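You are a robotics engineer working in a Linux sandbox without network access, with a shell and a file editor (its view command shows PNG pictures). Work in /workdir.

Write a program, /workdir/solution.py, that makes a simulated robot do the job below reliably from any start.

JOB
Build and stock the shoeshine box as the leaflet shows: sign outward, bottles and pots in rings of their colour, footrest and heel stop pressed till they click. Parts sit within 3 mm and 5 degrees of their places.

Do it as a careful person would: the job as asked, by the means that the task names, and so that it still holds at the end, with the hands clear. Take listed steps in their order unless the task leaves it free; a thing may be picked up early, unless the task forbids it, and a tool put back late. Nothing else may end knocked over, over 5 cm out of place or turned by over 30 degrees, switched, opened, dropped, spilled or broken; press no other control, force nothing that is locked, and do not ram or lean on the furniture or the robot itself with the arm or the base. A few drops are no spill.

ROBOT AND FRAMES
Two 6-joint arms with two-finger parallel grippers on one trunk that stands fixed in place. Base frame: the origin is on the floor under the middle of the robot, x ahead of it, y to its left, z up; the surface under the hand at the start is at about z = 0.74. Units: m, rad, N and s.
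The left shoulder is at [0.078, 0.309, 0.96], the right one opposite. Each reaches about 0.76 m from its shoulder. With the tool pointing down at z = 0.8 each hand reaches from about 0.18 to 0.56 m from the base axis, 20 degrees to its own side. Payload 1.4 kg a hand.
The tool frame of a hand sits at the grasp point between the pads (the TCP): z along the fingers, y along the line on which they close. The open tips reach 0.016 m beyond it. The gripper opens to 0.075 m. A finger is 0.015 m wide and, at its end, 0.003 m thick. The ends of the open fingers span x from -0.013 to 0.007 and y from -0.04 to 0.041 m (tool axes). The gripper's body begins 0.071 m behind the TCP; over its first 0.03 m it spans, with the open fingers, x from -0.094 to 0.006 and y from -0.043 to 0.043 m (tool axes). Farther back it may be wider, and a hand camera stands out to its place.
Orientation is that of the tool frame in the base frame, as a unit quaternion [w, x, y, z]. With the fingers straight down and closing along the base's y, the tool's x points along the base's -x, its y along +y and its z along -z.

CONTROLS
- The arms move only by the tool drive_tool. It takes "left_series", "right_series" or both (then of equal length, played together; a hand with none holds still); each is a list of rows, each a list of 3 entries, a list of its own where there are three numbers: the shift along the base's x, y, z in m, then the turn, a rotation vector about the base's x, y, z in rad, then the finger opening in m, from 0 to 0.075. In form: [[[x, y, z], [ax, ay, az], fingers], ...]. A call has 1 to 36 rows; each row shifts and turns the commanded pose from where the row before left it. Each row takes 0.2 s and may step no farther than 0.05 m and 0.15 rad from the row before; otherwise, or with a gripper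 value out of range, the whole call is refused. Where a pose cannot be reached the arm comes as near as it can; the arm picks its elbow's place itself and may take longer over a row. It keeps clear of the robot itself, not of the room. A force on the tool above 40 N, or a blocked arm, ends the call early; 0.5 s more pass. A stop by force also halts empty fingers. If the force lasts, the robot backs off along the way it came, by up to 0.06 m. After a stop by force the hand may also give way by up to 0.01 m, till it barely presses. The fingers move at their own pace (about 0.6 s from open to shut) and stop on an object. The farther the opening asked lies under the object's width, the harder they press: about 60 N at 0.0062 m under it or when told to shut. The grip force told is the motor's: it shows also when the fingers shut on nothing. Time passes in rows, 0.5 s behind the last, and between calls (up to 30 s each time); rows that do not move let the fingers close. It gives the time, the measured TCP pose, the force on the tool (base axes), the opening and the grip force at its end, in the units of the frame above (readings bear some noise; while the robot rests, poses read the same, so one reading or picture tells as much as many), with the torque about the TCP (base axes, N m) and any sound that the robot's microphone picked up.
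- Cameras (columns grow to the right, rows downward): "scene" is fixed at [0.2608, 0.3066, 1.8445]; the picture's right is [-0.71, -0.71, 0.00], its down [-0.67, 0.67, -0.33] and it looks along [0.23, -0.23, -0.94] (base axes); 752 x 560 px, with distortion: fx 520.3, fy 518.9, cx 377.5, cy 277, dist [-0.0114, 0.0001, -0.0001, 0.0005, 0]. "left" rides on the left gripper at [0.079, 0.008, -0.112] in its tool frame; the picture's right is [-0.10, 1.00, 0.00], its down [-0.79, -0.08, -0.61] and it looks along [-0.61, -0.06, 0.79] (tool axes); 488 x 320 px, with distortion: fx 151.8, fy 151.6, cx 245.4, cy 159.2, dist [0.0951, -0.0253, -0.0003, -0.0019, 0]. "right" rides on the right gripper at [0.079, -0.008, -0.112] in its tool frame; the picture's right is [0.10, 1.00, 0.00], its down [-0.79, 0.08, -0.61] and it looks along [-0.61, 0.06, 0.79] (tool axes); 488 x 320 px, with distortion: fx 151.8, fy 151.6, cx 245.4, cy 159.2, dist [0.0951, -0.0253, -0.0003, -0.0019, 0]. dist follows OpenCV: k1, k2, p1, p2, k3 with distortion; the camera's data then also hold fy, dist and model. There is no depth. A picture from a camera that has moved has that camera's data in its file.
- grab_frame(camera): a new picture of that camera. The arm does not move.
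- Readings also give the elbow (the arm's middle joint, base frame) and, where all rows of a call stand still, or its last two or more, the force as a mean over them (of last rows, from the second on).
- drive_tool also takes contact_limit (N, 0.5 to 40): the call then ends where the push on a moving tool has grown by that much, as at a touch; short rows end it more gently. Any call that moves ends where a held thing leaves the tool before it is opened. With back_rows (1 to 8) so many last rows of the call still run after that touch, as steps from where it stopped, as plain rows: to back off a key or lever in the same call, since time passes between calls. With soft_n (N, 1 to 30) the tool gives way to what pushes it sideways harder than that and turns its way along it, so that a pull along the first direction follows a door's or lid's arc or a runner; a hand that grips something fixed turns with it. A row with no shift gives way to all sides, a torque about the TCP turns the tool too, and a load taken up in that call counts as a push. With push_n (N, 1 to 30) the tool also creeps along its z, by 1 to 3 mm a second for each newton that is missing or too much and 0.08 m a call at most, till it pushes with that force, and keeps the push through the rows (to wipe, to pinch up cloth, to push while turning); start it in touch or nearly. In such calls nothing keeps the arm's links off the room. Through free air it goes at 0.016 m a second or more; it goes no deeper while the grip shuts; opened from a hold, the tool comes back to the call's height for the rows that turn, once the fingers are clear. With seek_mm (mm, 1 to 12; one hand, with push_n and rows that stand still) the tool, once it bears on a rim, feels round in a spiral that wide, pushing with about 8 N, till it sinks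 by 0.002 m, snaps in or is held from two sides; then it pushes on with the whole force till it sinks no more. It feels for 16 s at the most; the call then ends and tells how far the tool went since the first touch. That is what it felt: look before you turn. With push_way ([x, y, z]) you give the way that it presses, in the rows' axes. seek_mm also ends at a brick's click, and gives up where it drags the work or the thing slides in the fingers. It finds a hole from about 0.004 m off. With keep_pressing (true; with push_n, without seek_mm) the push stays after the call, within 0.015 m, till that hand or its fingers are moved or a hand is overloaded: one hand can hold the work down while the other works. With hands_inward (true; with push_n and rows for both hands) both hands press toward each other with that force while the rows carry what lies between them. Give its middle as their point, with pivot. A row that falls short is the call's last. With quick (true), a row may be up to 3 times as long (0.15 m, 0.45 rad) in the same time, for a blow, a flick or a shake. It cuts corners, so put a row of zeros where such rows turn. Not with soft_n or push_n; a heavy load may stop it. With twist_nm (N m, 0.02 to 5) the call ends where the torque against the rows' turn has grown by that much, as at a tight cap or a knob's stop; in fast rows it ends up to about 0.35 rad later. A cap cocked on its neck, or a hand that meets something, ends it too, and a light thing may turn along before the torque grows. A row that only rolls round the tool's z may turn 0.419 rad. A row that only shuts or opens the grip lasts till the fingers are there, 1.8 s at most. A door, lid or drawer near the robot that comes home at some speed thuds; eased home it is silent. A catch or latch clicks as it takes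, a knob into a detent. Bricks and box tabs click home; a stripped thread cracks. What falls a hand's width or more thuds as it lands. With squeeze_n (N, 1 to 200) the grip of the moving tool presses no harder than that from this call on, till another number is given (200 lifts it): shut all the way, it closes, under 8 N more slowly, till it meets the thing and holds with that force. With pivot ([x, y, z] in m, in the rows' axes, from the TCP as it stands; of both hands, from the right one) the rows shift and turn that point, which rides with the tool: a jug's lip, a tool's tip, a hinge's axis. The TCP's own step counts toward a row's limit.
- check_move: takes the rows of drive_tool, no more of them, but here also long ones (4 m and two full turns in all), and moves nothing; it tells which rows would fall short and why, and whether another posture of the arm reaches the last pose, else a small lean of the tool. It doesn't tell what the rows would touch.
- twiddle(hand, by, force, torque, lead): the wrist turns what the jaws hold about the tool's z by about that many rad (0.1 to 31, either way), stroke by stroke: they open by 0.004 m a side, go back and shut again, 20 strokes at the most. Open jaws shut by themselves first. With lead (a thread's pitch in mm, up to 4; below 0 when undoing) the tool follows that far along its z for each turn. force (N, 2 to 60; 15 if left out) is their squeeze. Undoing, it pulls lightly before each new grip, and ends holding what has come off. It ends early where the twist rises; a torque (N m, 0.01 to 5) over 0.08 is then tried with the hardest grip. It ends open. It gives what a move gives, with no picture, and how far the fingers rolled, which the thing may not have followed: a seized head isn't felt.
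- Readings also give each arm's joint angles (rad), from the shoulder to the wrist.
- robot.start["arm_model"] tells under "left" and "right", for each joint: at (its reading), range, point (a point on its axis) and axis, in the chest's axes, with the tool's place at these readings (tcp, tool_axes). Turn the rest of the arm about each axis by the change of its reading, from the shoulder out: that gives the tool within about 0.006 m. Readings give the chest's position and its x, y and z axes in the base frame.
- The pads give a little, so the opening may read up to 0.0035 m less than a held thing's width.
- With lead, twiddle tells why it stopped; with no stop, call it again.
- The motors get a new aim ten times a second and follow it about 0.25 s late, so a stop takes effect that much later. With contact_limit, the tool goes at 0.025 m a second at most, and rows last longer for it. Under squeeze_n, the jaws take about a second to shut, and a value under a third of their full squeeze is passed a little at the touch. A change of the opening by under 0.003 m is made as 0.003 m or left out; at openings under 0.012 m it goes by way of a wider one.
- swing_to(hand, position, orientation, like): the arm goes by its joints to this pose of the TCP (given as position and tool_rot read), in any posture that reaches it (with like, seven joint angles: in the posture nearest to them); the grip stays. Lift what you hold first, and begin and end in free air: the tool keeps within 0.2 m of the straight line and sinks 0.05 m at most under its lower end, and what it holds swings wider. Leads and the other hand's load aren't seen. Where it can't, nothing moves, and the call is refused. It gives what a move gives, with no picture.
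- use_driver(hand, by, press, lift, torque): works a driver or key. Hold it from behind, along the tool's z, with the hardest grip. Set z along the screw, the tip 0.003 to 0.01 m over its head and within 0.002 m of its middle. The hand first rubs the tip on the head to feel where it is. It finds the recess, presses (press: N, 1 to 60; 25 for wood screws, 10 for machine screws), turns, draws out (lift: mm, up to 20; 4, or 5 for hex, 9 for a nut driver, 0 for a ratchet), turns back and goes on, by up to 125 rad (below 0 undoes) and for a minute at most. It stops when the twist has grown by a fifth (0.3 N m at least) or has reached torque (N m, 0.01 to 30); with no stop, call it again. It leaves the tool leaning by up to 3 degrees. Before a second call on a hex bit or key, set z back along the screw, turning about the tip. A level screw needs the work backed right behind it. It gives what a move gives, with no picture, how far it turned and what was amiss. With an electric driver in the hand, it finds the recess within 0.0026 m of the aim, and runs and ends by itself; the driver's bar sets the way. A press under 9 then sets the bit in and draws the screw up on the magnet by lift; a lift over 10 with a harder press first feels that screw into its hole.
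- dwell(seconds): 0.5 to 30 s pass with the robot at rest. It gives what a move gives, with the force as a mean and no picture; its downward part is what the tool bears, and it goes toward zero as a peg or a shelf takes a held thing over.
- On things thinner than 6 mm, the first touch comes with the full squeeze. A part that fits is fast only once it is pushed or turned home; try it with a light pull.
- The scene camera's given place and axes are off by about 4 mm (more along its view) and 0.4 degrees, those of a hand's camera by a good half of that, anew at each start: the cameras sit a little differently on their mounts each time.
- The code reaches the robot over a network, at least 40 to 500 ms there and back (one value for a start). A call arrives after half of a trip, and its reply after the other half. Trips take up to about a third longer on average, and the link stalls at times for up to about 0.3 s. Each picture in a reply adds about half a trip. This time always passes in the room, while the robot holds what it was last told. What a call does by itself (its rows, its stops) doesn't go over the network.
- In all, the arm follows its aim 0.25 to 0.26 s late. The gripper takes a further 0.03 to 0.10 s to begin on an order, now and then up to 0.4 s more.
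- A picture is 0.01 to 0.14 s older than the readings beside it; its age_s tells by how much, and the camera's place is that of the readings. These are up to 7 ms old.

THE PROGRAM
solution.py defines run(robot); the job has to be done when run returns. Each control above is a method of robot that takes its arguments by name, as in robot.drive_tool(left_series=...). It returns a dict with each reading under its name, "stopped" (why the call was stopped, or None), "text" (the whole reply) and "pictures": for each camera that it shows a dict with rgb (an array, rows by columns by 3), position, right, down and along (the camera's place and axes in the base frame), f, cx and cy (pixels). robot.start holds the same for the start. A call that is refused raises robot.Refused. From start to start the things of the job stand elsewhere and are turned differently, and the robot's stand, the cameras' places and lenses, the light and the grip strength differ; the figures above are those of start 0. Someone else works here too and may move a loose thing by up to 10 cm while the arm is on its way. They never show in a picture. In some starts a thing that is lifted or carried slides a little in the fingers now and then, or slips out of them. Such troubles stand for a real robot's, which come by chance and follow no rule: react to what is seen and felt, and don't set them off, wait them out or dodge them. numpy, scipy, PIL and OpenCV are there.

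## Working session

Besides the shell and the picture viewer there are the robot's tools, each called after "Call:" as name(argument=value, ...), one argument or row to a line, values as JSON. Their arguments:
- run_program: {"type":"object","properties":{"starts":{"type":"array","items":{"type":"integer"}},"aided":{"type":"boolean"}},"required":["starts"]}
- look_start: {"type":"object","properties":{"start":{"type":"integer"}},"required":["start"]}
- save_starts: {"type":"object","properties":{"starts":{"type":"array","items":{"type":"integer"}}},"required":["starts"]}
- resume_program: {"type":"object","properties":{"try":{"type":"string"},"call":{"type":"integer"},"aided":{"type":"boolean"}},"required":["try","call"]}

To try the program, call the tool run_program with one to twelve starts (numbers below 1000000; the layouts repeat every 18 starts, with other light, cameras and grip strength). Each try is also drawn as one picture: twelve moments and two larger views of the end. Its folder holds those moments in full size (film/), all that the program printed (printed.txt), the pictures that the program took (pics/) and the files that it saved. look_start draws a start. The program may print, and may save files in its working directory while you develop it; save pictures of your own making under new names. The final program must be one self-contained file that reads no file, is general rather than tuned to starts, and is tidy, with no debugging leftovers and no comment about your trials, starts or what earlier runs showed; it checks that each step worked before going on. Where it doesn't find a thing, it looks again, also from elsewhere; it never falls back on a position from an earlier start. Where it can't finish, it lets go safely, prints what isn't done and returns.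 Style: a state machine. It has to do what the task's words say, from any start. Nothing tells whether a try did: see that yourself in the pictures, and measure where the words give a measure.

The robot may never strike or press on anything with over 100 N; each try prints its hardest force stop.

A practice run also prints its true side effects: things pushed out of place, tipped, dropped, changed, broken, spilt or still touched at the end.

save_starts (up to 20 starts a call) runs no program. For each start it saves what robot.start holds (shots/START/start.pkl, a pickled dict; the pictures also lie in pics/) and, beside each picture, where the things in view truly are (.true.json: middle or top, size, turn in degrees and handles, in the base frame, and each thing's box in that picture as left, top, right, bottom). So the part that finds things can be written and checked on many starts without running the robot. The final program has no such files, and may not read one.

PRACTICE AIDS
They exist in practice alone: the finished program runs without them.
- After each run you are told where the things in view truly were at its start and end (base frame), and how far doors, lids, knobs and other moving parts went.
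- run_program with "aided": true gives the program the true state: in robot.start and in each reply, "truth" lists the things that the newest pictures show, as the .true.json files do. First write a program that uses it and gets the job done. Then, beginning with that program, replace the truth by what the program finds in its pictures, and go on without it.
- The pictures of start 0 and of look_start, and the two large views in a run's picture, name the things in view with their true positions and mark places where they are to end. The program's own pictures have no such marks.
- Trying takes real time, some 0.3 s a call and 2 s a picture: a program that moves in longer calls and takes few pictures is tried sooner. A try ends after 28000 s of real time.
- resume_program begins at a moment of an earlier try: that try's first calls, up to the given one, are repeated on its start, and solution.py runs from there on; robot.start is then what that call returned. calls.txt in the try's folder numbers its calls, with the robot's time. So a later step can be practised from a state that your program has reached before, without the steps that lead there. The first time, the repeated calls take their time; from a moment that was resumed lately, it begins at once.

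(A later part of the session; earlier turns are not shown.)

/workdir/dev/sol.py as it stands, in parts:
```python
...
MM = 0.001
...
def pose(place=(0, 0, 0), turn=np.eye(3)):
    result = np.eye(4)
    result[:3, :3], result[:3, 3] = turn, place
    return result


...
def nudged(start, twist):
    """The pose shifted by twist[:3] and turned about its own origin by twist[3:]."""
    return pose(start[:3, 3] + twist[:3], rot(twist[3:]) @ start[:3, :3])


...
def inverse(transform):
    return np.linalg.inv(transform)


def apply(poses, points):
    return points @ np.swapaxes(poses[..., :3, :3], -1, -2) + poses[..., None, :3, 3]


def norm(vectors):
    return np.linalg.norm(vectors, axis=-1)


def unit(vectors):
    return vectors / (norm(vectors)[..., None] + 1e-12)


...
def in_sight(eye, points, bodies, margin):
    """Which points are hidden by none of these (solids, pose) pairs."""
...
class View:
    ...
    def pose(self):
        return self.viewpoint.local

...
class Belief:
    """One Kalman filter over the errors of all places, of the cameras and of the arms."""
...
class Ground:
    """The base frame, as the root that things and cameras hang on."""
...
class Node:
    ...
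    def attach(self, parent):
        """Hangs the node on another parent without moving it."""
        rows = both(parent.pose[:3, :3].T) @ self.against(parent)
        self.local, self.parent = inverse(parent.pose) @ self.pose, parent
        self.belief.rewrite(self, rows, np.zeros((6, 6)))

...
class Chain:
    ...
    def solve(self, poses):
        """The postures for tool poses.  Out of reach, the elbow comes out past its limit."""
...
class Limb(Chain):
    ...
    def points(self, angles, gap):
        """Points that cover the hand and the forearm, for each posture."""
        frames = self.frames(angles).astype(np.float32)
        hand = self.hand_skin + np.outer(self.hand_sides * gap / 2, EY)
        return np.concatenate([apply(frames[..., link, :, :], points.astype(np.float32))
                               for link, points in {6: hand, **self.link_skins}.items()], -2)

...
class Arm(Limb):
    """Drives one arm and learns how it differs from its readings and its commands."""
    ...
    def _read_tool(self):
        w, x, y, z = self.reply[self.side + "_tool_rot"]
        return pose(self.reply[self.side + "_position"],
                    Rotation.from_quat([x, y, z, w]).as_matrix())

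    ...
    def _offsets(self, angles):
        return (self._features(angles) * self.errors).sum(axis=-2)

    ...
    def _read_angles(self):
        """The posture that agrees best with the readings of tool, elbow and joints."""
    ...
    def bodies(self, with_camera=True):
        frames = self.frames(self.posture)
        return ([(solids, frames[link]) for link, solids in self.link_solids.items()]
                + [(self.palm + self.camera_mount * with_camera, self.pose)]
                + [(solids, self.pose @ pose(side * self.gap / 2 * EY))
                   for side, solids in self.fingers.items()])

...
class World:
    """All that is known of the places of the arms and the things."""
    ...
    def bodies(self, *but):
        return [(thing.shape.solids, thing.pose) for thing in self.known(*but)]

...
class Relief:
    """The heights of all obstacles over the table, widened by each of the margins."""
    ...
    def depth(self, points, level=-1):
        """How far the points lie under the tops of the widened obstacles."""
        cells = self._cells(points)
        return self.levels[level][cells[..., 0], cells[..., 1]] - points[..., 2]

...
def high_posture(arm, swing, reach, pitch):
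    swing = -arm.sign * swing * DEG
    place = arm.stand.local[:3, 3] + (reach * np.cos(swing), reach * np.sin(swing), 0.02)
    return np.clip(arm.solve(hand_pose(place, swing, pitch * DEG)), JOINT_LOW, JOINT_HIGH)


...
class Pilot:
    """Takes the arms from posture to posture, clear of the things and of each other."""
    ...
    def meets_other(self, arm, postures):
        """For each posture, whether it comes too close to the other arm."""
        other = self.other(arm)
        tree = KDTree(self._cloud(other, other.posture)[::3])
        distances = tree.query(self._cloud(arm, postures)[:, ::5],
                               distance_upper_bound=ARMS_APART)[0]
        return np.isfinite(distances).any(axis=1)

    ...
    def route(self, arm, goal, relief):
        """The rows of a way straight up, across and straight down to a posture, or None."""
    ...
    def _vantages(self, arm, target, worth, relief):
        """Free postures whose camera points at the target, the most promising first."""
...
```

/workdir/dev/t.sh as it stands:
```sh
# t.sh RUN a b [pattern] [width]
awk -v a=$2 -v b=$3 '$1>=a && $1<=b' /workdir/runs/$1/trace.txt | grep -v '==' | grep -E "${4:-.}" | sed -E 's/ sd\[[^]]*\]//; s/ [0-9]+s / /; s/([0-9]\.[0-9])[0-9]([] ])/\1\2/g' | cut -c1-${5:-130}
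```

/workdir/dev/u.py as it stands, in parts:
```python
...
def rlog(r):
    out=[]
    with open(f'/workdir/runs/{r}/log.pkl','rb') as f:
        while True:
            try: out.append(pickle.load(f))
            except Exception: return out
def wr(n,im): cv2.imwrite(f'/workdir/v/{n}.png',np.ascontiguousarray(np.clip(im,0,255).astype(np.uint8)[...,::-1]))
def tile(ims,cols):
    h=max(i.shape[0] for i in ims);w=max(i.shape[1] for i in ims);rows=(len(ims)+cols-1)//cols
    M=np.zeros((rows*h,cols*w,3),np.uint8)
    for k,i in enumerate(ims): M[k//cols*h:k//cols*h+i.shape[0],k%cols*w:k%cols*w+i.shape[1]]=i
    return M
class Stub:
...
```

```bash
cd /workdir/dev && export OMP_NUM_THREADS=1 OPENBLAS_NUM_THREADS=1 && bash t.sh 018_start0 150 175 'hop|seated|jam|entered|straighten|text' 150; cat > /tmp/j.py <<'E'
import sys; sys.path.insert(0,'/workdir/dev')
from u import *; import sol as S
L=rlog(sys.argv[1]); ns=[int(x) for x in sys.argv[2:]]
r=Stub(L[0][2]); g=S.Ground(S.Belief()); A={h:S.Arm(r,h,g) for h in('left','right')}
for n,kw,e in L:
    if n=='belief' and e['n'] in ns and e['side']:
        i=e['side']=='right'; q,gap,cl,_,_=e['arms'][i]
        tool=e['cam']@S.inverse(cl); F=e['things']['frame']
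        rods=S.apply(S.inverse(tool)@F,np.array([(-S.ROD_X,0,S.ROD_TOP),(S.ROD_X,0,S.ROD_TOP)])*S.MM)/S.MM
        posts=S.apply(S.inverse(tool)@F,np.array([(-118,58,S.POST_TOP),(-118,-58,S.POST_TOP)])*S.MM)/S.MM
        print(e['n'],e['side'],'q',q,'rod',rods[0],'posts',posts.ravel())
print(S.ROD_X,S.ROD_TOP,S.POST_TOP,S.BASE_TOP)
E
python3 /tmp/j.py 018_start0 160 161 162 163 164 165 166 167 168 169 170 171 172; grep -n "note jam" ../runs/018_start0/trace.txt | head -20
```

```text
152 entered 6.3 -4.4 fit 0.9 err[-1.6 0.4 0.0] tilt 5
158 entered 6.3 6.3 fit 0.9 err[-1.8 0.3 -0.3] tilt 5
158 straighten [0.0 0.9 -0.0] [0.7 4.3 -0.2] 4.4 fit 0.9 err[-1.8 0.3 -0.3] tilt 5
161 straighten [-0.4 1.1 0.8] [-0.2 0.1 0.0] 0.9 fit 0.9 err[-1.8 -0.3 -0.0] tilt 3
164 seated 17.6 fit 0.9 err[-1.1 0.4 -0.4] tilt 3
164 straighten [0.8 0.5 0.0] [0.0 0.1 0.0] 0.6 fit 0.9 err[-1.1 0.4 -0.4] tilt 3
167 seated 17.3 fit 0.9 err[-1.1 0.4 -0.6] tilt 3
170 note jam 17.51
170 straighten [0.9 0.7 0.0] [0.0 0.0 0.0] 0.8 fit 0.9 err[-1.2 0.3 -0.5] tilt 3
173 seated 16.9 fit 0.9 err[-1.0 0.3 -1.0] tilt 3
160 right q [ 0.84  0.54  0.38 -1.94  0.18  0.1 ] rod [-47.4  -22.13  56.99] posts [ -0.63 -56.17 151.07  28.15  44.82 101.79]
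161 left q [-0.24  0.93 -0.42 -0.48  0.06  0.22] rod [ 25.65 -27.3  -66.21] posts [-31.75   0.5   23.96  84.25   0.19  23.28]
163 right q [ 0.84  0.54  0.38 -1.94  0.18  0.1 ] rod [-47.23 -22.13  56.99] posts [ -0.42 -56.19 151.04  28.36  44.8  101.75]
164 left q [-0.24  0.94 -0.38 -0.53  0.05  0.22] rod [ 24.27 -27.71 -78.56] posts [-33.15   0.5   11.46  82.85   0.12  10.83]
166 right q [ 0.84  0.54  0.38 -1.94  0.18  0.1 ] rod [-47.13 -22.2   57.  ] posts [ -0.3  -56.24 151.04  28.49  44.72 101.71]
167 left q [-0.24  0.94 -0.38 -0.53  0.05  0.22] rod [ 24.22 -27.68 -78.74] posts [-33.19   0.54  11.29  82.81   0.17  10.64]
169 right q [ 0.84  0.54  0.38 -1.94  0.18  0.1 ] rod [-46.97 -22.3   56.98] posts [ -0.12 -56.35 151.01  28.66  44.62 101.68]
170 left q [-0.24  0.94 -0.38 -0.53  0.05  0.22] rod [ 24.14 -27.62 -78.57] posts [-33.29   0.58  11.45  82.71   0.23  10.83]
172 right q [ 0.84  0.54  0.38 -1.94  0.18  0.1 ] rod [-46.91 -22.38  56.92] posts [ -0.03 -56.43 150.94  28.72  44.55 101.62]
85 142 54 12
58:80 178s note jam 2.95
135:170 348s note jam 17.51
139:176 356s note jam 17.08
172:228 434s note jam 16.60
176:234 442s note jam 16.08
205:277 508s note jam 16.68
209:283 516s note jam 16.25
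242:332 590s note jam 17.83
246:338 598s note jam 17.20
460:646 1030s note jam 10.44
465:654 1042s note jam 10.47
476:670 1067s note jam 10.15
481:678 1080s note jam 9.82
492:694 1104s note jam 9.12
497:702 1116s note jam 9.06
508:718 1141s note jam 8.19
513:726 1153s note jam 8.19
527:742 1177s note jam 7.28
532:750 1189s note jam 6.94
574:805 1282s note jam 8.44
```

```bash
cd /workdir/dev && export OMP_NUM_THREADS=1 OPENBLAS_NUM_THREADS=1 && python3 /tmp/j.py 018_start0 176 228 234 277 283 332 338; bash t.sh 018_start0 100 500 'hop|check|mishap' 150; cat > /tmp/j2.py <<'E'
import sys; sys.path.insert(0,'/workdir/dev')
from u import *; import sol as S
L=rlog(sys.argv[1]); a,b=[int(x) for x in sys.argv[2:4]]
r=Stub(L[0][2]); g=S.Ground(S.Belief()); A={h:S.Arm(r,h,g) for h in('left','right')}
k=0
for n,kw,e in L[1:]:
    if n in('drive_tool','grab_frame','dwell'): k+=1
    if n=='drive_tool':
        for h,arm in A.items():
            if h+'_series' in kw:
                C=[arm.command]
                for row in kw[h+'_series']: C.append(S.nudged(C[-1],np.r_[row[0],row[1]]))
                q0=arm.angles; arm.reply=e; arm.angles=arm._read_angles()
                arm.command=arm._read_tool() if e['stopped'] else C[-1]
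                if a<=k<=b: print(k,h,'want',(arm.as_read.solve(C[-1])-arm.as_read.solve(C[0]))*1e3,'got',(arm.angles-q0)*1e3,'lag',(arm.as_read.solve(C[-1])-arm.angles)*1e3,e[h+'_wrist_force'],e[h+'_moment'])
E
python3 /tmp/j2.py 018_start0 150 176
```

```text
176 left q [-0.24  0.94 -0.38 -0.53  0.05  0.22] rod [ 24.13 -27.57 -78.91] posts [-33.27   0.63  11.13  82.72   0.32  10.45]
228 left q [-0.24  0.93 -0.37 -0.54  0.05  0.22] rod [ 24.31 -27.75 -80.08] posts [-32.55   0.66  10.23  83.44   0.39   8.85]
234 left q [-0.24  0.93 -0.37 -0.54  0.05  0.22] rod [ 24.28 -27.96 -80.37] posts [-32.65   0.47   9.9   83.35   0.29   8.57]
277 left q [-0.24  0.93 -0.37 -0.54  0.05  0.22] rod [ 23.95 -28.05 -80.04] posts [-32.89   0.34  10.29  83.1    0.15   8.86]
283 left q [-0.24  0.93 -0.37 -0.55  0.05  0.22] rod [ 23.95 -27.8  -80.49] posts [-32.87   0.63   9.84  83.12   0.42   8.39]
332 left q [-0.24  0.92 -0.36 -0.55  0.06  0.22] rod [ 23.55 -27.42 -79.25] posts [-32.9    0.62  11.43  83.08   0.47   9.49]
338 left q [-0.24  0.92 -0.36 -0.55  0.05  0.22] rod [ 23.5  -27.44 -79.74] posts [-32.95   0.65  10.94  83.03   0.54   8.98]
85 142 54 12
131 check [-0.7 -0.1 -0.2] [-0.7 1.2 0.1] fit 0.8 err[0.2 -0.1 0.3] tilt 0
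131 hop left True 1.6 end panel 2 [-27.0 0.0 35.0] -0.00
350 hop left True 1.6 end panel 2 [-27.0 0.0 35.0] -0.00
150 left want [-1.96 44.15  0.39 -0.03 -0.06 -0.46] got [-1.13 35.76  0.91 -0.17 -0.87  1.71] lag [ 0.48  1.91 -1.17 -6.1   0.31  1.37] [-0.5, -0.6, 0.0] [-0.03, 0.02, 0.01]
153 left want [-1.13 -8.61  0.08 -7.6   6.76  8.77] got [-1.04 -0.68 -0.73 -9.42 11.   12.31] lag [ 0.38 -6.02 -0.36 -4.28 -3.93 -2.18] [1.0, -0.5, 0.1] [0.0, -0.01, -0.01]
156 left want [-1.04 30.36  0.1  -1.45  2.13  3.29] got [-0.52 24.8   0.33 -6.47 -3.48  1.52] lag [-0.14 -0.47 -0.6   0.75  1.67 -0.41] [1.3, -0.4, 0.5] [0.02, 0.0, 0.02]
159 left want [  -0.52   90.75 -157.95  130.61   -3.49   -5.9 ] got [  -1.45   94.95 -153.07  131.6     1.35   -2.79] lag [ 0.79 -4.67 -5.48 -0.24 -3.17 -3.52] [-0.8, 0.7, -1.6] [-0.03, -0.03, 0.05]
162 left want [  2.55  26.19  47.81 -74.88  -3.31   0.74] got [  2.78   9.46  34.75 -46.31  -4.36  -2.28] lag [  0.56  12.06   7.59 -28.8   -2.12  -0.5 ] [2.4, -0.3, 2.9] [-0.07, 0.22, 0.05]
165 left want [ 0.27  1.64 -1.7  -0.92  0.42  0.75] got [-0.2   0.02  0.85 -1.03 -0.09  0.1 ] lag [  1.02  13.67   5.04 -28.69  -1.6    0.15] [2.1, -0.2, 3.1] [-0.06, 0.13, 0.06]
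168 left want [ -1.68 -20.39  -5.25  23.39  -0.23   0.95] got [-0.36 -0.98 -0.03  0.78 -0.17  0.2 ] lag [-0.3  -5.74 -0.19 -6.07 -1.67  0.9 ] [1.5, -0.3, 1.2] [-0.09, 0.0, 0.05]
171 left want [  1.17  19.67   5.08 -22.83   0.86  -0.6 ] got [-0.44  0.72  1.51 -2.73  1.56  0.15] lag [  1.3   13.22   3.38 -26.17  -2.37   0.15] [1.0, 0.6, 2.6] [-0.11, 0.15, 0.04]
174 left want [ -1.96 -19.93  -3.59  20.87   0.54   0.95] got [-0.19 -0.85 -0.32  1.16 -0.91  0.07] lag [-0.46 -5.87  0.11 -6.47 -0.92  1.03] [1.4, 0.4, 1.5] [-0.08, -0.02, 0.03]
```

```bash
cd /workdir/dev && export OMP_NUM_THREADS=1 OPENBLAS_NUM_THREADS=1 && bash t.sh 018_start0 500 2000 'hop|check|mishap|jam|watch' 120 | head -40; grep -h "hop.*end panel" ../runs/018_start{3,15}/trace.txt;  grep -h "jam" ../runs/018_start{3,15}/trace.txt; ls ../runs/018_start0/pics | sed -n '1,3p'; cat ov.py | head -30
```

```text
646 note jam 10.44
654 note jam 10.47
670 note jam 10.15
678 note jam 9.82
694 note jam 9.12
702 note jam 9.06
718 note jam 8.19
726 note jam 8.19
742 note jam 7.28
750 note jam 6.94
759 hop left True 1.9 end panel 1 [27.0 0.0 35.0] -0.00
773 watch right end panel 1 [0.8 0.5 0.4 -2.0 0.2 0.1] 2.34
805 note jam 8.44
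811 note jam 8.51
816 watch right end panel 1 [0.8 0.5 0.4 -1.9 0.2 0.1] 2.29
857 note jam 16.71
863 note jam 16.88
868 watch right end panel 1 [0.8 0.5 0.4 -1.9 0.2 0.1] 2.29
930 note jam 15.54
936 note jam 15.31
941 watch right end panel 1 [0.9 0.5 0.4 -1.9 0.2 0.1] 2.29
985 note jam 13.88
991 note jam 12.17
1004 note jam 3.34
1011 hop left True 1.5 end panel 1 [27.0 -0.0 35.0] -0.00
1020 watch right end panel 1 [0.9 0.5 0.4 -2.0 0.2 0.1] 2.31
1058 note jam 16.07
1064 note jam 16.33
1069 watch right end panel 1 [0.9 0.5 0.4 -1.9 0.2 0.1] 2.29
1095 note jam 17.31
1101 note jam 16.03
1106 watch right end panel 1 [0.9 0.5 0.4 -1.9 0.2 0.1] 2.29
1150 note jam 13.65
1156 note jam 13.29
1161 watch right end panel 1 [0.9 0.5 0.4 -2.0 0.2 0.1] 2.29
1205 note jam 15.68
1211 note jam 15.43
1222 note jam 2.55
1231 hop left True 2.0 end panel 2 [-15.5 0.0 35.0] -10.00
1240 watch right end panel 2 [0.9 0.5 0.4 -2.0 0.2 0.1] 2.33
200 298s hop left True 1.55 end panel 2 [-15.5 0.0 35.0] -10.00
244 370s hop left True 4.52 end panel 1 [22.3 -0.0 33.9] 50.00
445 612s hop left False 13.32 end panel 1 [0.5 -0.0 35.0] 10.00
460 645s hop left True 3.95 end panel 1 [22.3 -0.0 33.9] 50.00
510 723s hop left True 4.87 end panel 2 [-22.3 0.0 33.9] 50.00
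386 602s note jam 9.86
000_left.json
000_left.png
000_right.json
# usage: ov.py run k focus n1 n2 ...   (focus: thing name or '-' for whole picture; 'raw:' prefix for no overlay)
import sys; from u import *; import sol as S
run,k,focus=sys.argv[1],float(sys.argv[2]),sys.argv[3]; L=load(run); C=cat(S); ims=[]
raw=focus.startswith('raw:'); focus=focus.replace('raw:','')
for n in map(int,sys.argv[4:]):
    v,b,rep=bview(S,L,n); box=None
    if focus!='-':
        px=v.project(S.apply(b['things'][focus],C[focus].shape.corners)); lo=np.clip(px.min(0)-22,0,v.size); hi=np.clip(px.max(0)+22,0,v.size); box=(*lo,*hi)
    im=cv2.resize(v.rgb.astype(np.uint8),None,fx=k,fy=k,interpolation=cv2.INTER_CUBIC)
    B=[(C[m].shape.solids,P) for m,P in b['things'].items()]
    for m,P in b['things'].items():
        if raw: break
        sh=C[m].shape; o=S.Outline(sh,v.eye(P)); o.keep(v.shows(o.point,sh,P,[x for x in B if x[1] is not P]))
        for u in v.project(S.apply(P,o.point)):
            x,y=np.rint((u+.5)*k-.5).astype(int)
            if 0<=y<im.shape[0] and 0<=x<im.shape[1]: im[y:y+1+(k>2.5),x:x+1+(k>2.5)]=(255,255,0) if m==focus else (0,255,0)
    if box is not None:
        x0,y0,x1,y1=(np.array(box)*k).astype(int); im=im[y0:y1,x0:x1]
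    im=np.ascontiguousarray(im[::-1,::-1] if v.size[1]==320 else im); cv2.putText(im,str(n),(2,12),0,.45,(255,0,255),1); ims.append(im)
w=max(i.shape[1] for i in ims); M=tile(ims,max(1,min(len(ims),1500//w))); wr('ov',M); print(M.shape)
```

```bash
cd /workdir/dev && export OMP_NUM_THREADS=1 OPENBLAS_NUM_THREADS=1; cat ed.py; sed -n '40,80p' u.py; bash t.sh 018_start3 0 60 'hop|watch|align|entered' 140 | head -20
```

```text
def edit(f,*pairs):
    f='/workdir/'+f; s=open(f).read()
    for a,b in pairs:
        assert s.count(a)==1,(s.count(a),a)
        s=s.replace(a,b)
    open(f,'w').write(s)
def between(f,a,b,new):
    """replaces from the start of a up to (not including) b"""
    f='/workdir/'+f; s=open(f).read(); i=s.index(a); j=s.index(b,i+1) if b else len(s); open(f,'w').write(s[:i]+new+s[j:])
                if a.side+'_series' in kw: a.note(rep)
        elif n=='grab_frame':
            r.next=rep; yield W.look({a.side:a for a in W.arms}.get(kw['camera'])),rep
def draw(S,view,things,k=2,box=None,hide=None,robot=False):
    im=cv2.resize(view.rgb.astype(np.uint8),None,fx=k,fy=k,interpolation=cv2.INTER_CUBIC)
    for t in things:
        sh,P=(t.shape,t.pose) if hasattr(t,'shape') else t
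        o=S.Outline(sh,view.eye(P)); o.keep(view.shows(o.point,sh,P,view.hiders(sh,P,hide.bodies(t)+view.robot_bodies) if hide else []))
        for u in view.project(S.apply(P,o.point)):
            x,y=np.rint((u+.5)*k-.5).astype(int)
            if 0<=y<im.shape[0] and 0<=x<im.shape[1]: im[y,x]=(0,255,0)
    if robot:
        m=cv2.resize(view.cover(view.robot_bodies).astype(np.uint8),None,fx=k,fy=k,interpolation=0); im[(m-cv2.erode(m,np.ones((3,3))))>0]=(255,0,255)
    if box is not None:
        x0,y0,x1,y1=(np.array(box)*k).astype(int); im=im[max(y0,0):y1,max(x0,0):x1]
    return im[::-1,::-1] if view.size[1]==320 else im
SURV=['006_start0']+[f'014_start{i}' for i in (19,21,22,26,27,29,31,34)]
def truth_world(S,L,cov=None):
    r=Replay(L); W=S.World(r); T={}
    for n,kw,rep in L:
        for t in rep.get('truth',[]): T[(tname(t),)+(tuple(t['centre']) if tname(t) in('dauber','end panel','pillar') else ())]=t
    for k,t in T.items():
        th=[x for x in W.things.values() if x.name.startswith(k[0]) and not x.known][0]
        th.reset(W.ground,tpose(S,t),S.spread((.3,.3,.1),(.02,.02,.3)) if cov is None else cov); th.known=True; th.true=tpose(S,t)
    return r,W
def ortho(S,view,P,x0,x1,y0,y1,res,tick=10):
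    xs=np.arange(x0,x1,res);ys=np.arange(y1,y0,-res); X=np.stack([*np.meshgrid(xs,ys),np.zeros((len(ys),len(xs)))],-1)*1e-3
    im=np.clip(S.sample(view.rgb,view.project(S.apply(P,X)),cv2.INTER_CUBIC),0,255).astype(np.uint8).copy()
    for x in np.arange(np.ceil(x0/tick)*tick,x1,tick):
        for y in np.arange(np.ceil(y0/tick)*tick,y1,tick):
            big=x%(5*tick)==0 and y%(5*tick)==0
            cv2.circle(im,(int(round((x-x0)/res)),int(round((y1-y)/res))),2 if x==y==0 else int(big),(255,0,0) if big else (0,255,0),-1)
    return im
def tw(S,run):
    L=rlog(run); r,W=truth_world(S,L)
    for v,rep in replay(S,L,W,r): pass
    return W
def load(run):
    """log with pictures loaded lazily"""
    L=rlog(run); 
    import glob,os
22 watch left frame [-1.0 0.4 0.9 -2.0 0.8 0.6] 13.37
24 hop left True 0.9 sign panel [-41.5 0.0 35.0] -10.00
35 align [3.3 -1.2 -7.4] [-3.7 -1.4 0.1] 22.6 fit 0.7 err[0.3 -1.3 -0.5] tilt 1
37 align [2.4 -0.8 4.7] [-0.0 -1.0 0.2] 3.3 fit 0.8 err[0.7 -1.1 -0.3] tilt 2
39 align [0.5 0.6 0.8] [0.6 -0.4 0.2] 2.1 fit 0.9 err[0.2 -1.2 -1.0] tilt 3
41 align [-0.1 -0.4 0.6] [0.5 -0.1 0.1] 1.8 fit 0.8 err[0.1 -1.2 -0.9] tilt 3
43 align [-0.8 -1.4 -0.0] [0.2 0.2 -0.1] 3.4 fit 0.8 err[0.0 -1.3 -0.8] tilt 2
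47 entered 5.9 -6.3 fit 0.8 err[0.6 -1.0 -0.8] tilt 1
47 align [1.8 -2.4 -1.3] [-0.4 -0.9 -0.1] 7.2 fit 0.8 err[0.6 -1.0 -0.8] tilt 1
49 align [1.7 -2.1 -1.2] [-0.3 -0.8 -0.1] 6.6 fit 0.8 err[0.7 -1.2 -1.1] tilt 1
51 align [2.0 -2.1 -1.3] [-0.2 -0.9 -0.0] 7.3 fit 0.8 err[0.6 -1.2 -1.2] tilt 1
53 align [1.9 -2.0 -1.4] [-0.1 -0.9 -0.0] 7.2 fit 0.8 err[0.6 -1.2 -1.3] tilt 1
55 align [1.8 -2.0 -1.4] [-0.0 -0.9 -0.0] 7.1 fit 0.8 err[0.7 -1.2 -1.3] tilt 1
59 entered -4.5 -4.5 fit 0.8 err[0.4 -0.5 -1.8] tilt 0
```

```bash
cd /workdir/dev && export OMP_NUM_THREADS=1 OPENBLAS_NUM_THREADS=1 && cat > at.py <<'E'
# world as believed at a call of a run
from u import *; import sol as S
S.trace=lambda *a: None
def at(run,n,held=None,side=None):
    L=rlog(run); b=[e for k,_,e in L if k=='belief' and e['n']<=n][-1]
    W=S.World(Stub(L[0][2])); W.table=b['table']
    for m,P in b['things'].items(): t=W.things[m]; t.local=P; t.known=True; t.home=P
    for a,(q,gap,cl,err,band) in zip(W.arms,b['arms']):
        a.errors=err.copy(); a.angles=q-a._offsets(q); a.pose=a.tool(a.posture); a.reply={**a.reply,a.side+'_finger_gap':gap}; a.camera.local=cl
    if held: a=W.arms[side]; W.things[held].attach(a); a.held=W.things[held]
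    return W
E
cat > /tmp/w.py <<'E'
import sys; sys.path.insert(0,'/workdir/dev')
from at import *
from sol import *
for run,n in (('018_start3',35),('018_start0',37)):
    W=at(run,n,'sign panel',0); P=Pilot(W); th=W.things['sign panel']; c=th.shape.corners; pts=apply(th.pose,c[c[:,2]<0.02]); tg=pts.mean(0)
    ray=unit(tg-W.arms[0].camera.pose[:3,3]); worth=lambda eyes: norm(np.cross(unit(tg-eyes),ray))/(norm(tg-eyes)+th.shape.radius)
    rel=Relief(W); arm=W.arms[1]; V=list(P._vantages(arm,tg,worth,rel)); print(run,tg,W.arms[0].camera.pose[:3,3],len(V))
    B=W.bodies()+W.arms[0].bodies()
    O=sorted([(v*in_sight(e,pts+4*MM*unit(e-pts),B,0).mean(),v,e,q) for v,e,q in V],key=lambda o:-o[0])
    for i,(a,v,e,q) in enumerate(O):
        if i%8: continue
        path=P.route(arm,q,rel); print(i,'%.2f %.2f'%(a,v),e,q,None if path is None else ''.join('.x'[int(x)] for x in P.meets_other(arm,path)))
E
python3 /tmp/w.py
```

```text
018_start3 [0.37 0.06 0.81] [0.37 0.16 0.97] 9
0 1.81 2.42 [ 0.27 -0.13  0.92] [ 0.79 -0.    0.7  -1.23  0.73  0.83] ..........xx.
8 1.18 2.36 [0.14 0.02 0.88] [ 1.29  0.34  0.53 -1.67 -0.37 -0.35] ......xxxxxxxx.
018_start0 [0.5  0.39 0.74] [0.51 0.49 0.9 ] 38
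0 1.66 2.22 [0.31 0.2  0.88] [ 1.11  1.16 -0.84 -1.33 -0.27 -0.18] ...........
8 1.39 1.85 [0.2  0.21 0.89] [ 1.27  1.19 -0.99 -0.9  -0.54 -0.55] ...........
16 1.31 1.75 [0.25 0.17 0.93] [ 1.12  1.05 -0.93 -0.59 -0.75 -0.94] ...........
24 0.99 1.97 [0.39 0.13 0.85] [ 0.94  1.05 -0.58 -1.3   0.75  0.54] .................
32 0.49 1.94 [0.34 0.15 0.8 ] [ 1.04  1.06 -0.32 -1.72  0.46  0.27] ..............
```

```bash
cd /workdir/dev && export OMP_NUM_THREADS=1 OPENBLAS_NUM_THREADS=1; cat > /tmp/w.py <<'E'
import sys; sys.path.insert(0,'/workdir/dev')
from at import *
from sol import *
for run in ('018_start3','018_start0','018_start5','018_start15'):
    W=at(run,22); rel=Relief(W); a=W.arms[1]
    print(run,W.table.ravel(),[ (s,round(float(rel.depth(a.points(high_posture(a,s,0.22,5),0.075)).max()),2), round(float(a.points(high_posture(a,s,0.22,5),0.075)[:,1].min()),2)) for s in (0,-20,-35,-50)])
E
python3 /tmp/w.py; grep -n "text" ../runs/018_start*/trace.txt | grep -v -i "heard\|thud" | cut -c1-250 | head
```

```text
018_start3 [ 0.15 -0.75  1.    0.85] [(0, -0.2, -0.36), (-20, -0.2, -0.47), (-35, -0.2, -0.53), (-50, -0.2, -0.58)]
018_start0 [ 0.15 -0.75  1.    0.85] [(0, -0.2, -0.36), (-20, -0.2, -0.47), (-35, -0.2, -0.53), (-50, -0.2, -0.58)]
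018_start5 [ 0.15 -0.75  1.    0.85] [(0, -0.2, -0.36), (-20, -0.2, -0.47), (-35, -0.2, -0.53), (-50, -0.2, -0.58)]
018_start15 [ 0.15 -0.75  1.    0.85] [(0, -0.2, -0.36), (-20, -0.2, -0.47), (-35, -0.2, -0.53), (-50, -0.2, -0.58)]
../runs/018_start15/trace.txt:486:734 1073s    text stopped in row 8 (right hand): the held thing left the tool; the commanded pose is now the measured one
../runs/018_start3/trace.txt:406:442 695s    text left hand out of reach, approached as far as the arm can: row 3 (row 3: the arm would meet the other arm; short by 0.01 m and 0.017 rad)
../runs/018_start3/trace.txt:416:448 704s    text left hand out of reach, approached as far as the arm can: row 4 (row 4: the arm would meet the other arm; short by 0.01 m and 0.0 rad)
../runs/018_start3/trace.txt:496:513 835s    text left hand out of reach, approached as far as the arm can: row 1 (row 1: joint 4 at its end (1 is at the shoulder); short by 0.012 m and 0.017 rad)
../runs/018_start3/trace.txt:497:514 836s    text left hand out of reach, approached as far as the arm can: row 1 (row 1: joint 4 at its end (1 is at the shoulder); short by 0.026 m and 0.122 rad)
```

View /workdir/start0/pics/000_scene.png

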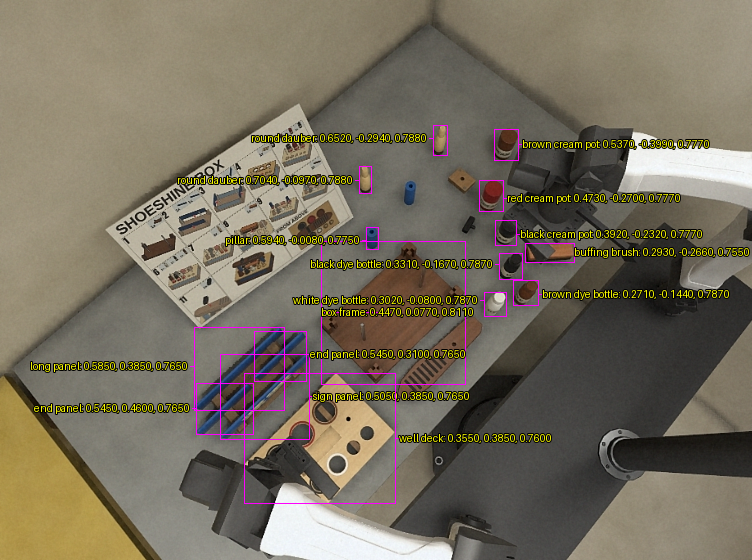

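```bash
cd /workdir/dev && export OMP_NUM_THREADS=1 OPENBLAS_NUM_THREADS=1 && sed -i 's/at(run,22)/at(run,30)/' /tmp/w.py && python3 /tmp/w.py; bash t.sh 018_start3 430 450 'hop|text|watch' 150;  bash t.sh 018_start3 500 520 '' 150; cat > /tmp/w.py <<'E'
import sys; sys.path.insert(0,'/workdir/dev')
from at import *
from sol import *
for n in (443,449,512,515):
    W=at('018_start3',n); l,r=W.arms; print(n,l.posture,l.angles,r.posture,l.pose[:3,3],r.pose[:3,3])
    a,b=l.points(l.posture,l.gap),r.points(r.posture,r.gap); d,i=KDTree(b).query(a); k=d.argmin(); print(d[k],a[k],b[i[k]])
E
python3 /tmp/w.py
```

```text
018_start3 [ 0.21 -0.56  0.93  0.73] [(0, -0.13, -0.36), (-20, -0.13, -0.47), (-35, -0.2, -0.53), (-50, 0.98, -0.58)]
018_start0 [ 0.22 -0.57  0.94  0.73] [(0, -0.19, -0.36), (-20, -0.2, -0.47), (-35, -0.2, -0.53), (-50, 0.97, -0.58)]
018_start5 [ 0.26 -0.48  0.99  0.82] [(0, -0.2, -0.36), (-20, 0.96, -0.47), (-35, 1.04, -0.53), (-50, 1.04, -0.58)]
018_start15 [ 0.21 -0.62  0.94  0.68] [(0, -0.19, -0.36), (-20, -0.14, -0.47), (-35, -0.13, -0.53), (-50, -0.2, -0.58)]
438 hop left True 0.6 brown bottle [-0.4 1.4 92.6] 30.00
442    text left hand out of reach, approached as far as the arm can: row 3 (row 3: the arm would meet the other arm; short by 0.0 m and 0.017 rad)
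444 hop left True 0.9 brown bottle [-1.2 4.3 69.8] 30.00
448    text left hand out of reach, approached as far as the arm can: row 4 (row 4: the arm would meet the other arm; short by 0.0 m and 0.0 rad)
450 hop left True 0.9 brown bottle [-0.5 1.9 92.3] 40.00
502 entered 6.9 6.8 fit 0.8 err[0.2 -0.8 -0.5] tilt 0
502 straighten [-0.1 -0.4 0.0] [0.4 -0.3 0.0] 0.6 fit 0.8 err[0.2 -0.8 -0.5] tilt 0
504    view right black bottle 0.70/0.25/0.73
504 seated 13.5 fit 0.7 err[0.7 -0.5 -0.0] tilt 1
504 straighten [-1.0 -1.0 0.0] [-0.0 0.1 0.0] 1.0 fit 0.7 err[0.7 -0.5 -0.0] tilt 1
506    view right black bottle 0.79/0.12/0.59
506 seated 2.2 fit 0.7 err[0.8 0.9 -0.4] tilt 1
509    view right black bottle 0.78/0.22/0.64
509 watch right black bottle [1.1 0.8 -0.2 -1.4 -0.7 -0.5] 1.52
511 check [-1.3 -2.2 -0.1] [-0.8 0.2 -0.0] fit 0.8 err[-0.1 0.8 0.5] tilt 0
511 hop left True 0.2 black bottle [0.0 0.0 93.0] -0.00
513    text left hand out of reach, approached as far as the arm can: row 1 (row 1: joint 4 at its end (1 is at the shoulder); short by 0.012 m and 0.
514    text left hand out of reach, approached as far as the arm can: row 1 (row 1: joint 4 at its end (1 is at the shoulder); short by 0.026 m and 0.
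516 found black bottle [0.6 0.6] [0.9 0.4 0.7] 0.00
516 hop right True 0.2 white bottle [-1.0 -0.3 92.8] 20.00
519    view right end panel 1 0.85/0.19/0.66, block moved 0.84/0.96/0.56
443 [-1.19  0.84 -0.45 -0.92 -0.01  0.02] [-1.18  0.83 -0.45 -0.96 -0.04  0.05] [ 0.   -0.1   0.35 -0.33  0.01 -0.  ] [ 0.26 -0.21  0.87] [ 0.28 -0.3   0.98]
0.0038821231900480254 [ 0.27 -0.26  1.06] [ 0.27 -0.26  1.06]
449 [-1.19  0.84 -0.46 -0.86  0.    0.02] [-1.18  0.83 -0.46 -0.9  -0.03  0.06] [ 0.   -0.1   0.35 -0.33  0.01 -0.  ] [ 0.26 -0.2   0.87] [ 0.28 -0.3   0.98]
0.003827310387236263 [ 0.28 -0.26  1.06] [ 0.29 -0.26  1.06]
512 [ 0.62 -0.02  0.13 -0.13  0.02 -0.  ] [ 0.63 -0.03  0.13 -0.16 -0.01  0.03] [ 1.14  0.86 -0.27 -1.41 -0.72 -0.56] [0.24 0.43 1.02] [0.39 0.2  0.88]
0.14384863667196654 [0.26 0.39 1.08] [0.28 0.25 1.06]
515 [ 0.64  0.04 -0.03 -0.02  0.02 -0.  ] [ 0.64  0.04 -0.03 -0.05 -0.01  0.03] [ 0.01 -0.11  0.36 -0.34  0.   -0.01] [0.24 0.44 1.04] [ 0.28 -0.3   0.98]
0.5247844522339404 [0.08 0.27 1.24] [ 0.08 -0.26  1.24]
```

```bash
cd /workdir/dev && export OMP_NUM_THREADS=1 OPENBLAS_NUM_THREADS=1 && python3 /tmp/j2.py 018_start3 438 462 | grep left | sed -E 's/want.*lag/lag/' | cut -c1-90;  python3 /tmp/j2.py 018_start3 510 516 | grep left | cut -c1-200; cat > /tmp/w.py <<'E'
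import sys; sys.path.insert(0,'/workdir/dev')
from u import *
for n,kw,e in rlog('018_start3'):
    if n=='drive_tool' and 'out of reach' in e['text']: print(len(kw['left_series']),e['stopped'],[k for k in e if not k.startswith(('left_','right_'))],e['text'][:330].split('\n')[0])
E
python3 /tmp/w.py
```

```text
439 left lag [  6.81 -11.14  -5.35  -1.53   1.76   3.55] [-0.6, -0.8, -0.6] [0.02, 0.01, 0
440 left lag [ 4.78 -6.47 -8.41  3.18 -1.13  0.96] [-1.3, 1.7, -0.5] [0.0, -0.03, 0.04]
442 left lag [   7.02   25.82   69.02 -106.17   -4.41   -1.18] [0.6, -2.3, 2.2] [0.04, 0.0
445 left lag [  8.2   -4.55  70.97 -86.84  -7.95  -3.2 ] [1.6, -3.5, 1.5] [0.03, 0.04, -0.
446 left lag [  5.36  -1.01  61.34 -82.42  -3.18  -0.69] [-1.9, 5.7, -2.3] [-0.07, -0.01, 
448 left lag [   8.99   50.71  151.41 -245.47  -16.96   -6.97] [-0.3, 0.4, 1.3] [0.06, 0.0
451 left lag [   7.02   21.58  161.97 -240.69  -21.05  -11.54] [0.3, -0.5, 1.5] [0.01, 0.0
452 left lag [   7.48    6.77  198.75 -178.45  -15.73   -8.84] [-1.0, 2.4, -0.4] [-0.01, 0
454 left lag [   7.22   39.38   94.59 -216.46  -41.41  -24.61] [0.3, 0.6, -1.4] [0.01, 0.0
457 left lag [  -9.2   -51.99  209.37 -212.01  -31.42   -2.38] [-1.2, -0.9, -2.1] [0.02, 0
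513 left want [-1234.33   722.93  -547.72   -91.09   -10.4   -636.26] got [   2.12   68.05 -165.45   86.3    -0.29    1.15] lag [-1245.65   602.89  -172.91  -389.4    -41.53  -639.8 ] [-3.0, -2.6, -2.
514 left want [1241.54 -589.2   179.92  367.41   14.64  627.06] got [15.88  7.69 -4.15 21.94  0.01  0.34] lag [-19.99   6.    11.17 -43.93 -26.9  -13.07] [-1.6, -2.9, -3.1] [0.07, -0.05, 0.02]
11 None ['stopped', 'text', 'time_s', 'left hand out of reach, approached as far as the arm can', "left joints allow a turn about the tool's z of", 'chest position', 'chest axes', 'truth', 'pictures'] time_s: 695.3
13 None ['stopped', 'text', 'time_s', 'left hand out of reach, approached as far as the arm can', "left joints allow a turn about the tool's z of", 'chest position', 'chest axes', 'truth', 'pictures'] time_s: 704.5
28 None ['stopped', 'text', 'time_s', 'left hand out of reach, approached as far as the arm can', "left joints allow a turn about the tool's z of", 'chest position', 'chest axes', 'truth', 'pictures'] time_s: 834.9
13 None ['stopped', 'text', 'time_s', 'left hand out of reach, approached as far as the arm can', "left joints allow a turn about the tool's z of", 'chest position', 'chest axes', 'truth', 'pictures'] time_s: 835.8
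```

```bash
cd /workdir/dev && export OMP_NUM_THREADS=1 OPENBLAS_NUM_THREADS=1 && bash t.sh 018_start0 630 648 '' 150 | tail -12; bash t.sh 018_start15 728 740 '' 150; python3 ov.py 018_start0 1.5 - 646 && cp ../v/ov.png /tmp/a.png; python3 ov.py 018_start15 1.5 raw:- 733 737 && python3 -c "
from u import *
a,b=[cv2.imread(f)[...,::-1] for f in ('/tmp/a.png','/workdir/v/ov.png')]
wr('ov',tile([a,b[:,:732],b[:,732:]],2))"
```

```text
630 entered -4.8 -4.8 fit 0.8 err[-0.7 0.3 10.9] tilt 11
632    view right end panel 2 0.43/0.52/0.82
633 align [0.0 0.5 -0.2] [-0.6 -0.0 -0.4] 1.6 fit 0.8 err[-0.6 0.1 11.4] tilt 11
635    view right end panel 2 0.44/0.53/0.80
636 entered -4.8 -4.8 fit 0.8 err[-0.6 0.0 11.1] tilt 11
636 carry cost 0.08
638 straighten [6.5 12.3 0.0] [1.7 -1.0 -1.2] 9.5 fit 0.6 err[-2.9 -1.0 9.8] tilt 1
640 straighten [6.6 9.5 1.0] [1.3 -1.1 -0.8] 8.0 fit 0.8 err[-3.0 -0.3 9.8] tilt 0
644 seated 10.0 fit 0.8 err[-2.6 -1.8 9.0] tilt 0
646 note jam 10.44
646 straighten [4.9 7.9 0.0] [1.3 -0.8 0.4] 6.4 fit 0.8 err[-2.4 -2.7 9.4] tilt 0
648 straighten [4.8 7.0 -0.2] [1.1 -0.7 0.2] 5.8 fit 0.8 err[-2.4 -1.8 9.6] tilt 0
729 grasp off [1.1 -0.8 2.7] [-0.4 -1.0 0.6]
731 grasp off [-0.1 -0.4 -0.0] [-0.3 -0.5 -1.4]
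732 gap 22.0 22.00
733 carry cost 1.23
734    text stopped in row 8 (right hand): the held thing left the tool; the commanded pose is now the measured one
734 mishap stopped in row 8 (right hand): the held thing left the tool; the commanded pose is now the measured one
735    text heard: thud, thud, thud
739    view None brush moved 0.96/0.88/1.00
(480, 732, 3)
(480, 1464, 3)
```

View /workdir/v/ov.png

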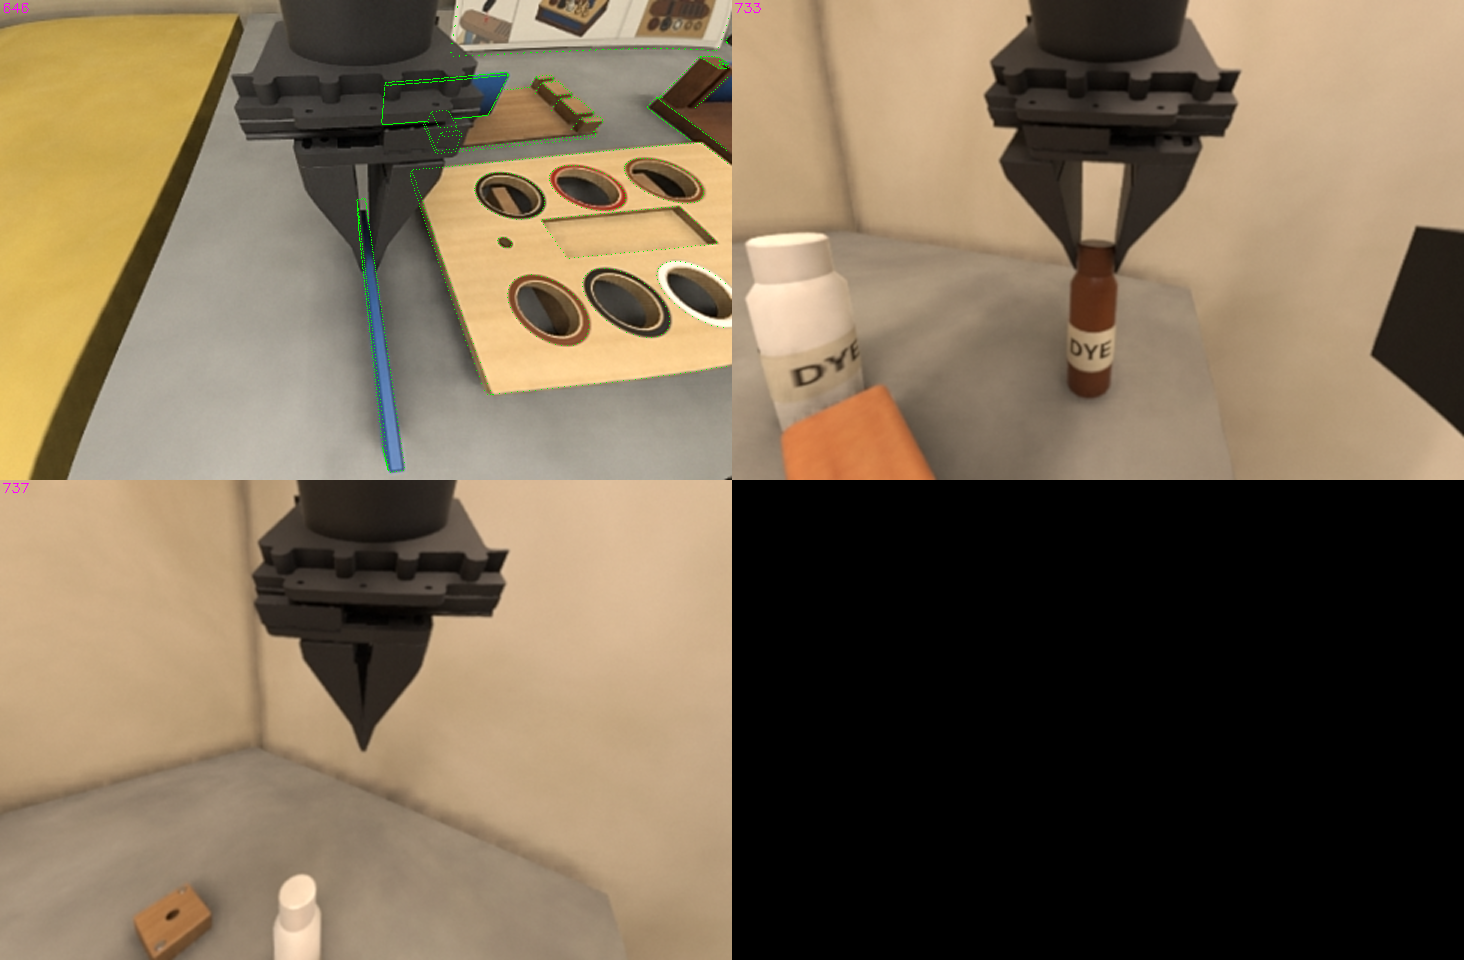

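```bash
cd /workdir/dev && export OMP_NUM_THREADS=1 OPENBLAS_NUM_THREADS=1 && grep -n "def examine" -A42 ../src/30_vision.py; grep -n "^class Fit" -A34 ../src/30_vision.py;  grep -n "^def climb" -A16 ../src/30_vision.py
```

```text
305:    def examine(self, shape, expected, bodies, doubt, slack):
306-        """Fits a shape near where it is expected.  Gives None if too little of it shows."""
307-        if not self.contains(self.project(apply(expected, shape.patches["point"][::7]))).any():
308-            return None
309-        pixel = self.pixel_size(apply(expected, shape.middle)[0])
310-        others = self.hiders(shape, expected, self.robot_bodies + bodies)
311-        shown = self.match(shape, expected, others)[2]
312-        if shown < 0.2 or shown * (shape.radius / pixel) ** 2 < 30:
313-            return None
314-        unsure = np.sqrt(np.trace(doubt[:3, :3]))
315-        fits = [self._fit(shape, expected, others, expected, 4 * doubt, (4, 3, 2, 1.5))]
316-        if fits[0] and fits[0].support < 0.9:
317-            fits.append(self._fit(shape, expected, others, expected, doubt + slack,
318-                                  (5, 4, 3, 2, 1.5)))
319-        if fits[-1] and (unsure > 3 * pixel or not fits[-1].sure):
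320-            start = climb([(self, self.cover(others))], shape, expected,
321-                          max(0.6 * unsure, 2 * pixel), 0.06, self.pose[:3, :3].T)[1]
322-            reach = np.clip(round(0.2 * shape.radius / pixel), 4, 9)
323-            fits.append(self._fit(shape, start, others, expected, doubt + 4 * slack,
324-                                  (reach, reach, 4, 3, 2, 1.5)))
325-
326-        def worth(fit):
327-            twist = twist_between(expected, fit.pose)
328-            return (fit.merit + 0.03 * (fit is fits[0])
329-                    - 0.015 * np.sqrt(twist @ np.linalg.solve(doubt + slack, twist)))
330-
331-        return max(filter(None, fits), key=worth, default=None)
332-
333-
334-def best_place(sights, shape, starts, shifts):
335-    """The best score and pose among the shifted starts, over (view, taken pixels) pairs."""
336-    scores = np.mean([[view.scan(shape, start, shifts, taken) for start in starts]
337-                      for view, taken in sights], axis=0) - 0.01 * norm(shifts)
338-    start, shift = np.unravel_index(np.argmax(scores), scores.shape)
339-    return scores[start, shift], shifted(starts[start], shifts[shift])
340-
341-
342-def climb(sights, shape, place, step, angle, axes=np.eye(3)):
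343-    """Improves a pose by shifts along the first two axes and turns about the third."""
344-    score = 0.0
345-    for scale in (1.0, 0.5, 0.25):
346-        middle = apply(place, shape.middle)[0]
347-        starts = [pose(middle) @ turned(axes[2], turn * scale) @ pose(-middle) @ place
43:class Fit:
44-    """A pose found in a picture, what the picture tells of it, and how well it matches."""
45-
46-    pose: np.ndarray
47-    information: np.ndarray
48-    pull: np.ndarray
49-    support: float
50-    fill: float
51-    spill: float
52-    shown: float
53-    moved: bool = False
54-
55-    @property
56-    def merit(self):
57-        return (self.support + self.fill - 0.7 * self.spill) / 2
58-
59-    @property
60-    def good(self):
61-        return self.support > 0.45 and self.fill > 0.35
62-
63-    @property
64-    def sure(self):
65-        return self.support > 0.7 and self.fill > 0.5
66-
67-
68-class View:
69-    """One picture, with the means to compare shapes with it."""
70-
71-    def __init__(self, picture, viewpoint, number):
72-        self.viewpoint, self.number = viewpoint, number
73-        self.rgb = picture["rgb"].astype(np.float32)
74-        self.size = np.array(self.rgb.shape[1::-1])
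75-        self.focal = np.array([picture["f"], picture.get("fy", picture["f"])])
76-        self.centre = np.array([picture["cx"], picture["cy"]])
77-        self.distortion = np.array(picture.get("dist", np.zeros(5)), float)
342:def climb(sights, shape, place, step, angle, axes=np.eye(3)):
343-    """Improves a pose by shifts along the first two axes and turns about the third."""
344-    score = 0.0
345-    for scale in (1.0, 0.5, 0.25):
346-        middle = apply(place, shape.middle)[0]
347-        starts = [pose(middle) @ turned(axes[2], turn * scale) @ pose(-middle) @ place
348-                  for turn in dict.fromkeys([0, -angle, angle])]
349-        shifts = grid(*[np.arange(-3, 4) * step * scale] * 2) @ axes[:2]
350-        score, place = best_place(sights, shape, starts, shifts)
351-    return score, place
```

```bash
cd /workdir && ls -la --time-style=full-iso src | tail -11 && cat build.sh dev/lim.py && sed -n 1,148p src/10_geometry.py | grep -n "^def \|^class " 
```

```text
drwxr-xr-x 9 agent agent  4096 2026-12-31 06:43:13.647925197 +0000 ..
-rw-r--r-- 1 agent agent  4535 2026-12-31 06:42:37.142550106 +0000 10_geometry.py
-rw-r--r-- 1 agent agent 13176 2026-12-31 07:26:44.011868623 +0000 20_shapes.py
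-rw-r--r-- 1 agent agent 18227 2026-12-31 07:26:44.012711104 +0000 30_vision.py
-rw-r--r-- 1 agent agent  3781 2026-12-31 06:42:37.143113117 +0000 40_belief.py
-rw-r--r-- 1 agent agent 18332 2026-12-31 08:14:15.074617411 +0000 50_arm.py
-rw-r--r-- 1 agent agent  6566 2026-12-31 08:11:23.245600539 +0000 55_kinds.py
-rw-r--r-- 1 agent agent 18834 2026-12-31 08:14:39.645702515 +0000 60_world.py
-rw-r--r-- 1 agent agent 10152 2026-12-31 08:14:39.645874285 +0000 70_planner.py
-rw-r--r-- 1 agent agent  7743 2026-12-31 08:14:15.075324251 +0000 80_pilot.py
-rw-r--r-- 1 agent agent 23122 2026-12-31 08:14:39.646025846 +0000 90_job.py
#!/bin/bash
# usage: build.sh [dev tail files]   (no argument: the final program, lines marked #DEV stripped)
cd /workdir
(cat src/*.py; echo "trace = seen = cheat = report = lambda *a: None") > dev/sol.py
if [ -n "$1" ]; then cat src/*.py "$@" > solution.py; else cat src/*.py | grep -v '#DEV' > solution.py; fi
_T['limit']=2200
28:def rot(vector):
32:def rotvec(matrix):
36:def pose(place=(0, 0, 0), turn=np.eye(3)):
42:def turned(axis, angle):
46:def shifted(poses, shift):
52:def nudged(start, twist):
57:def twist_between(start, end):
61:def inverse(transform):
65:def apply(poses, points):
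69:def norm(vectors):
73:def unit(vectors):
77:def dot(a, b):
81:def camera_pose(picture):
86:def grid(*axes):
90:def middles(length, step):
95:def compass(count, phase=0.0):
100:def rectangle(half_x, half_y, x=0, y=0):
105:class Solid:
137:def skin(solids, step):
141:def in_sight(eye, points, bodies, margin):
```

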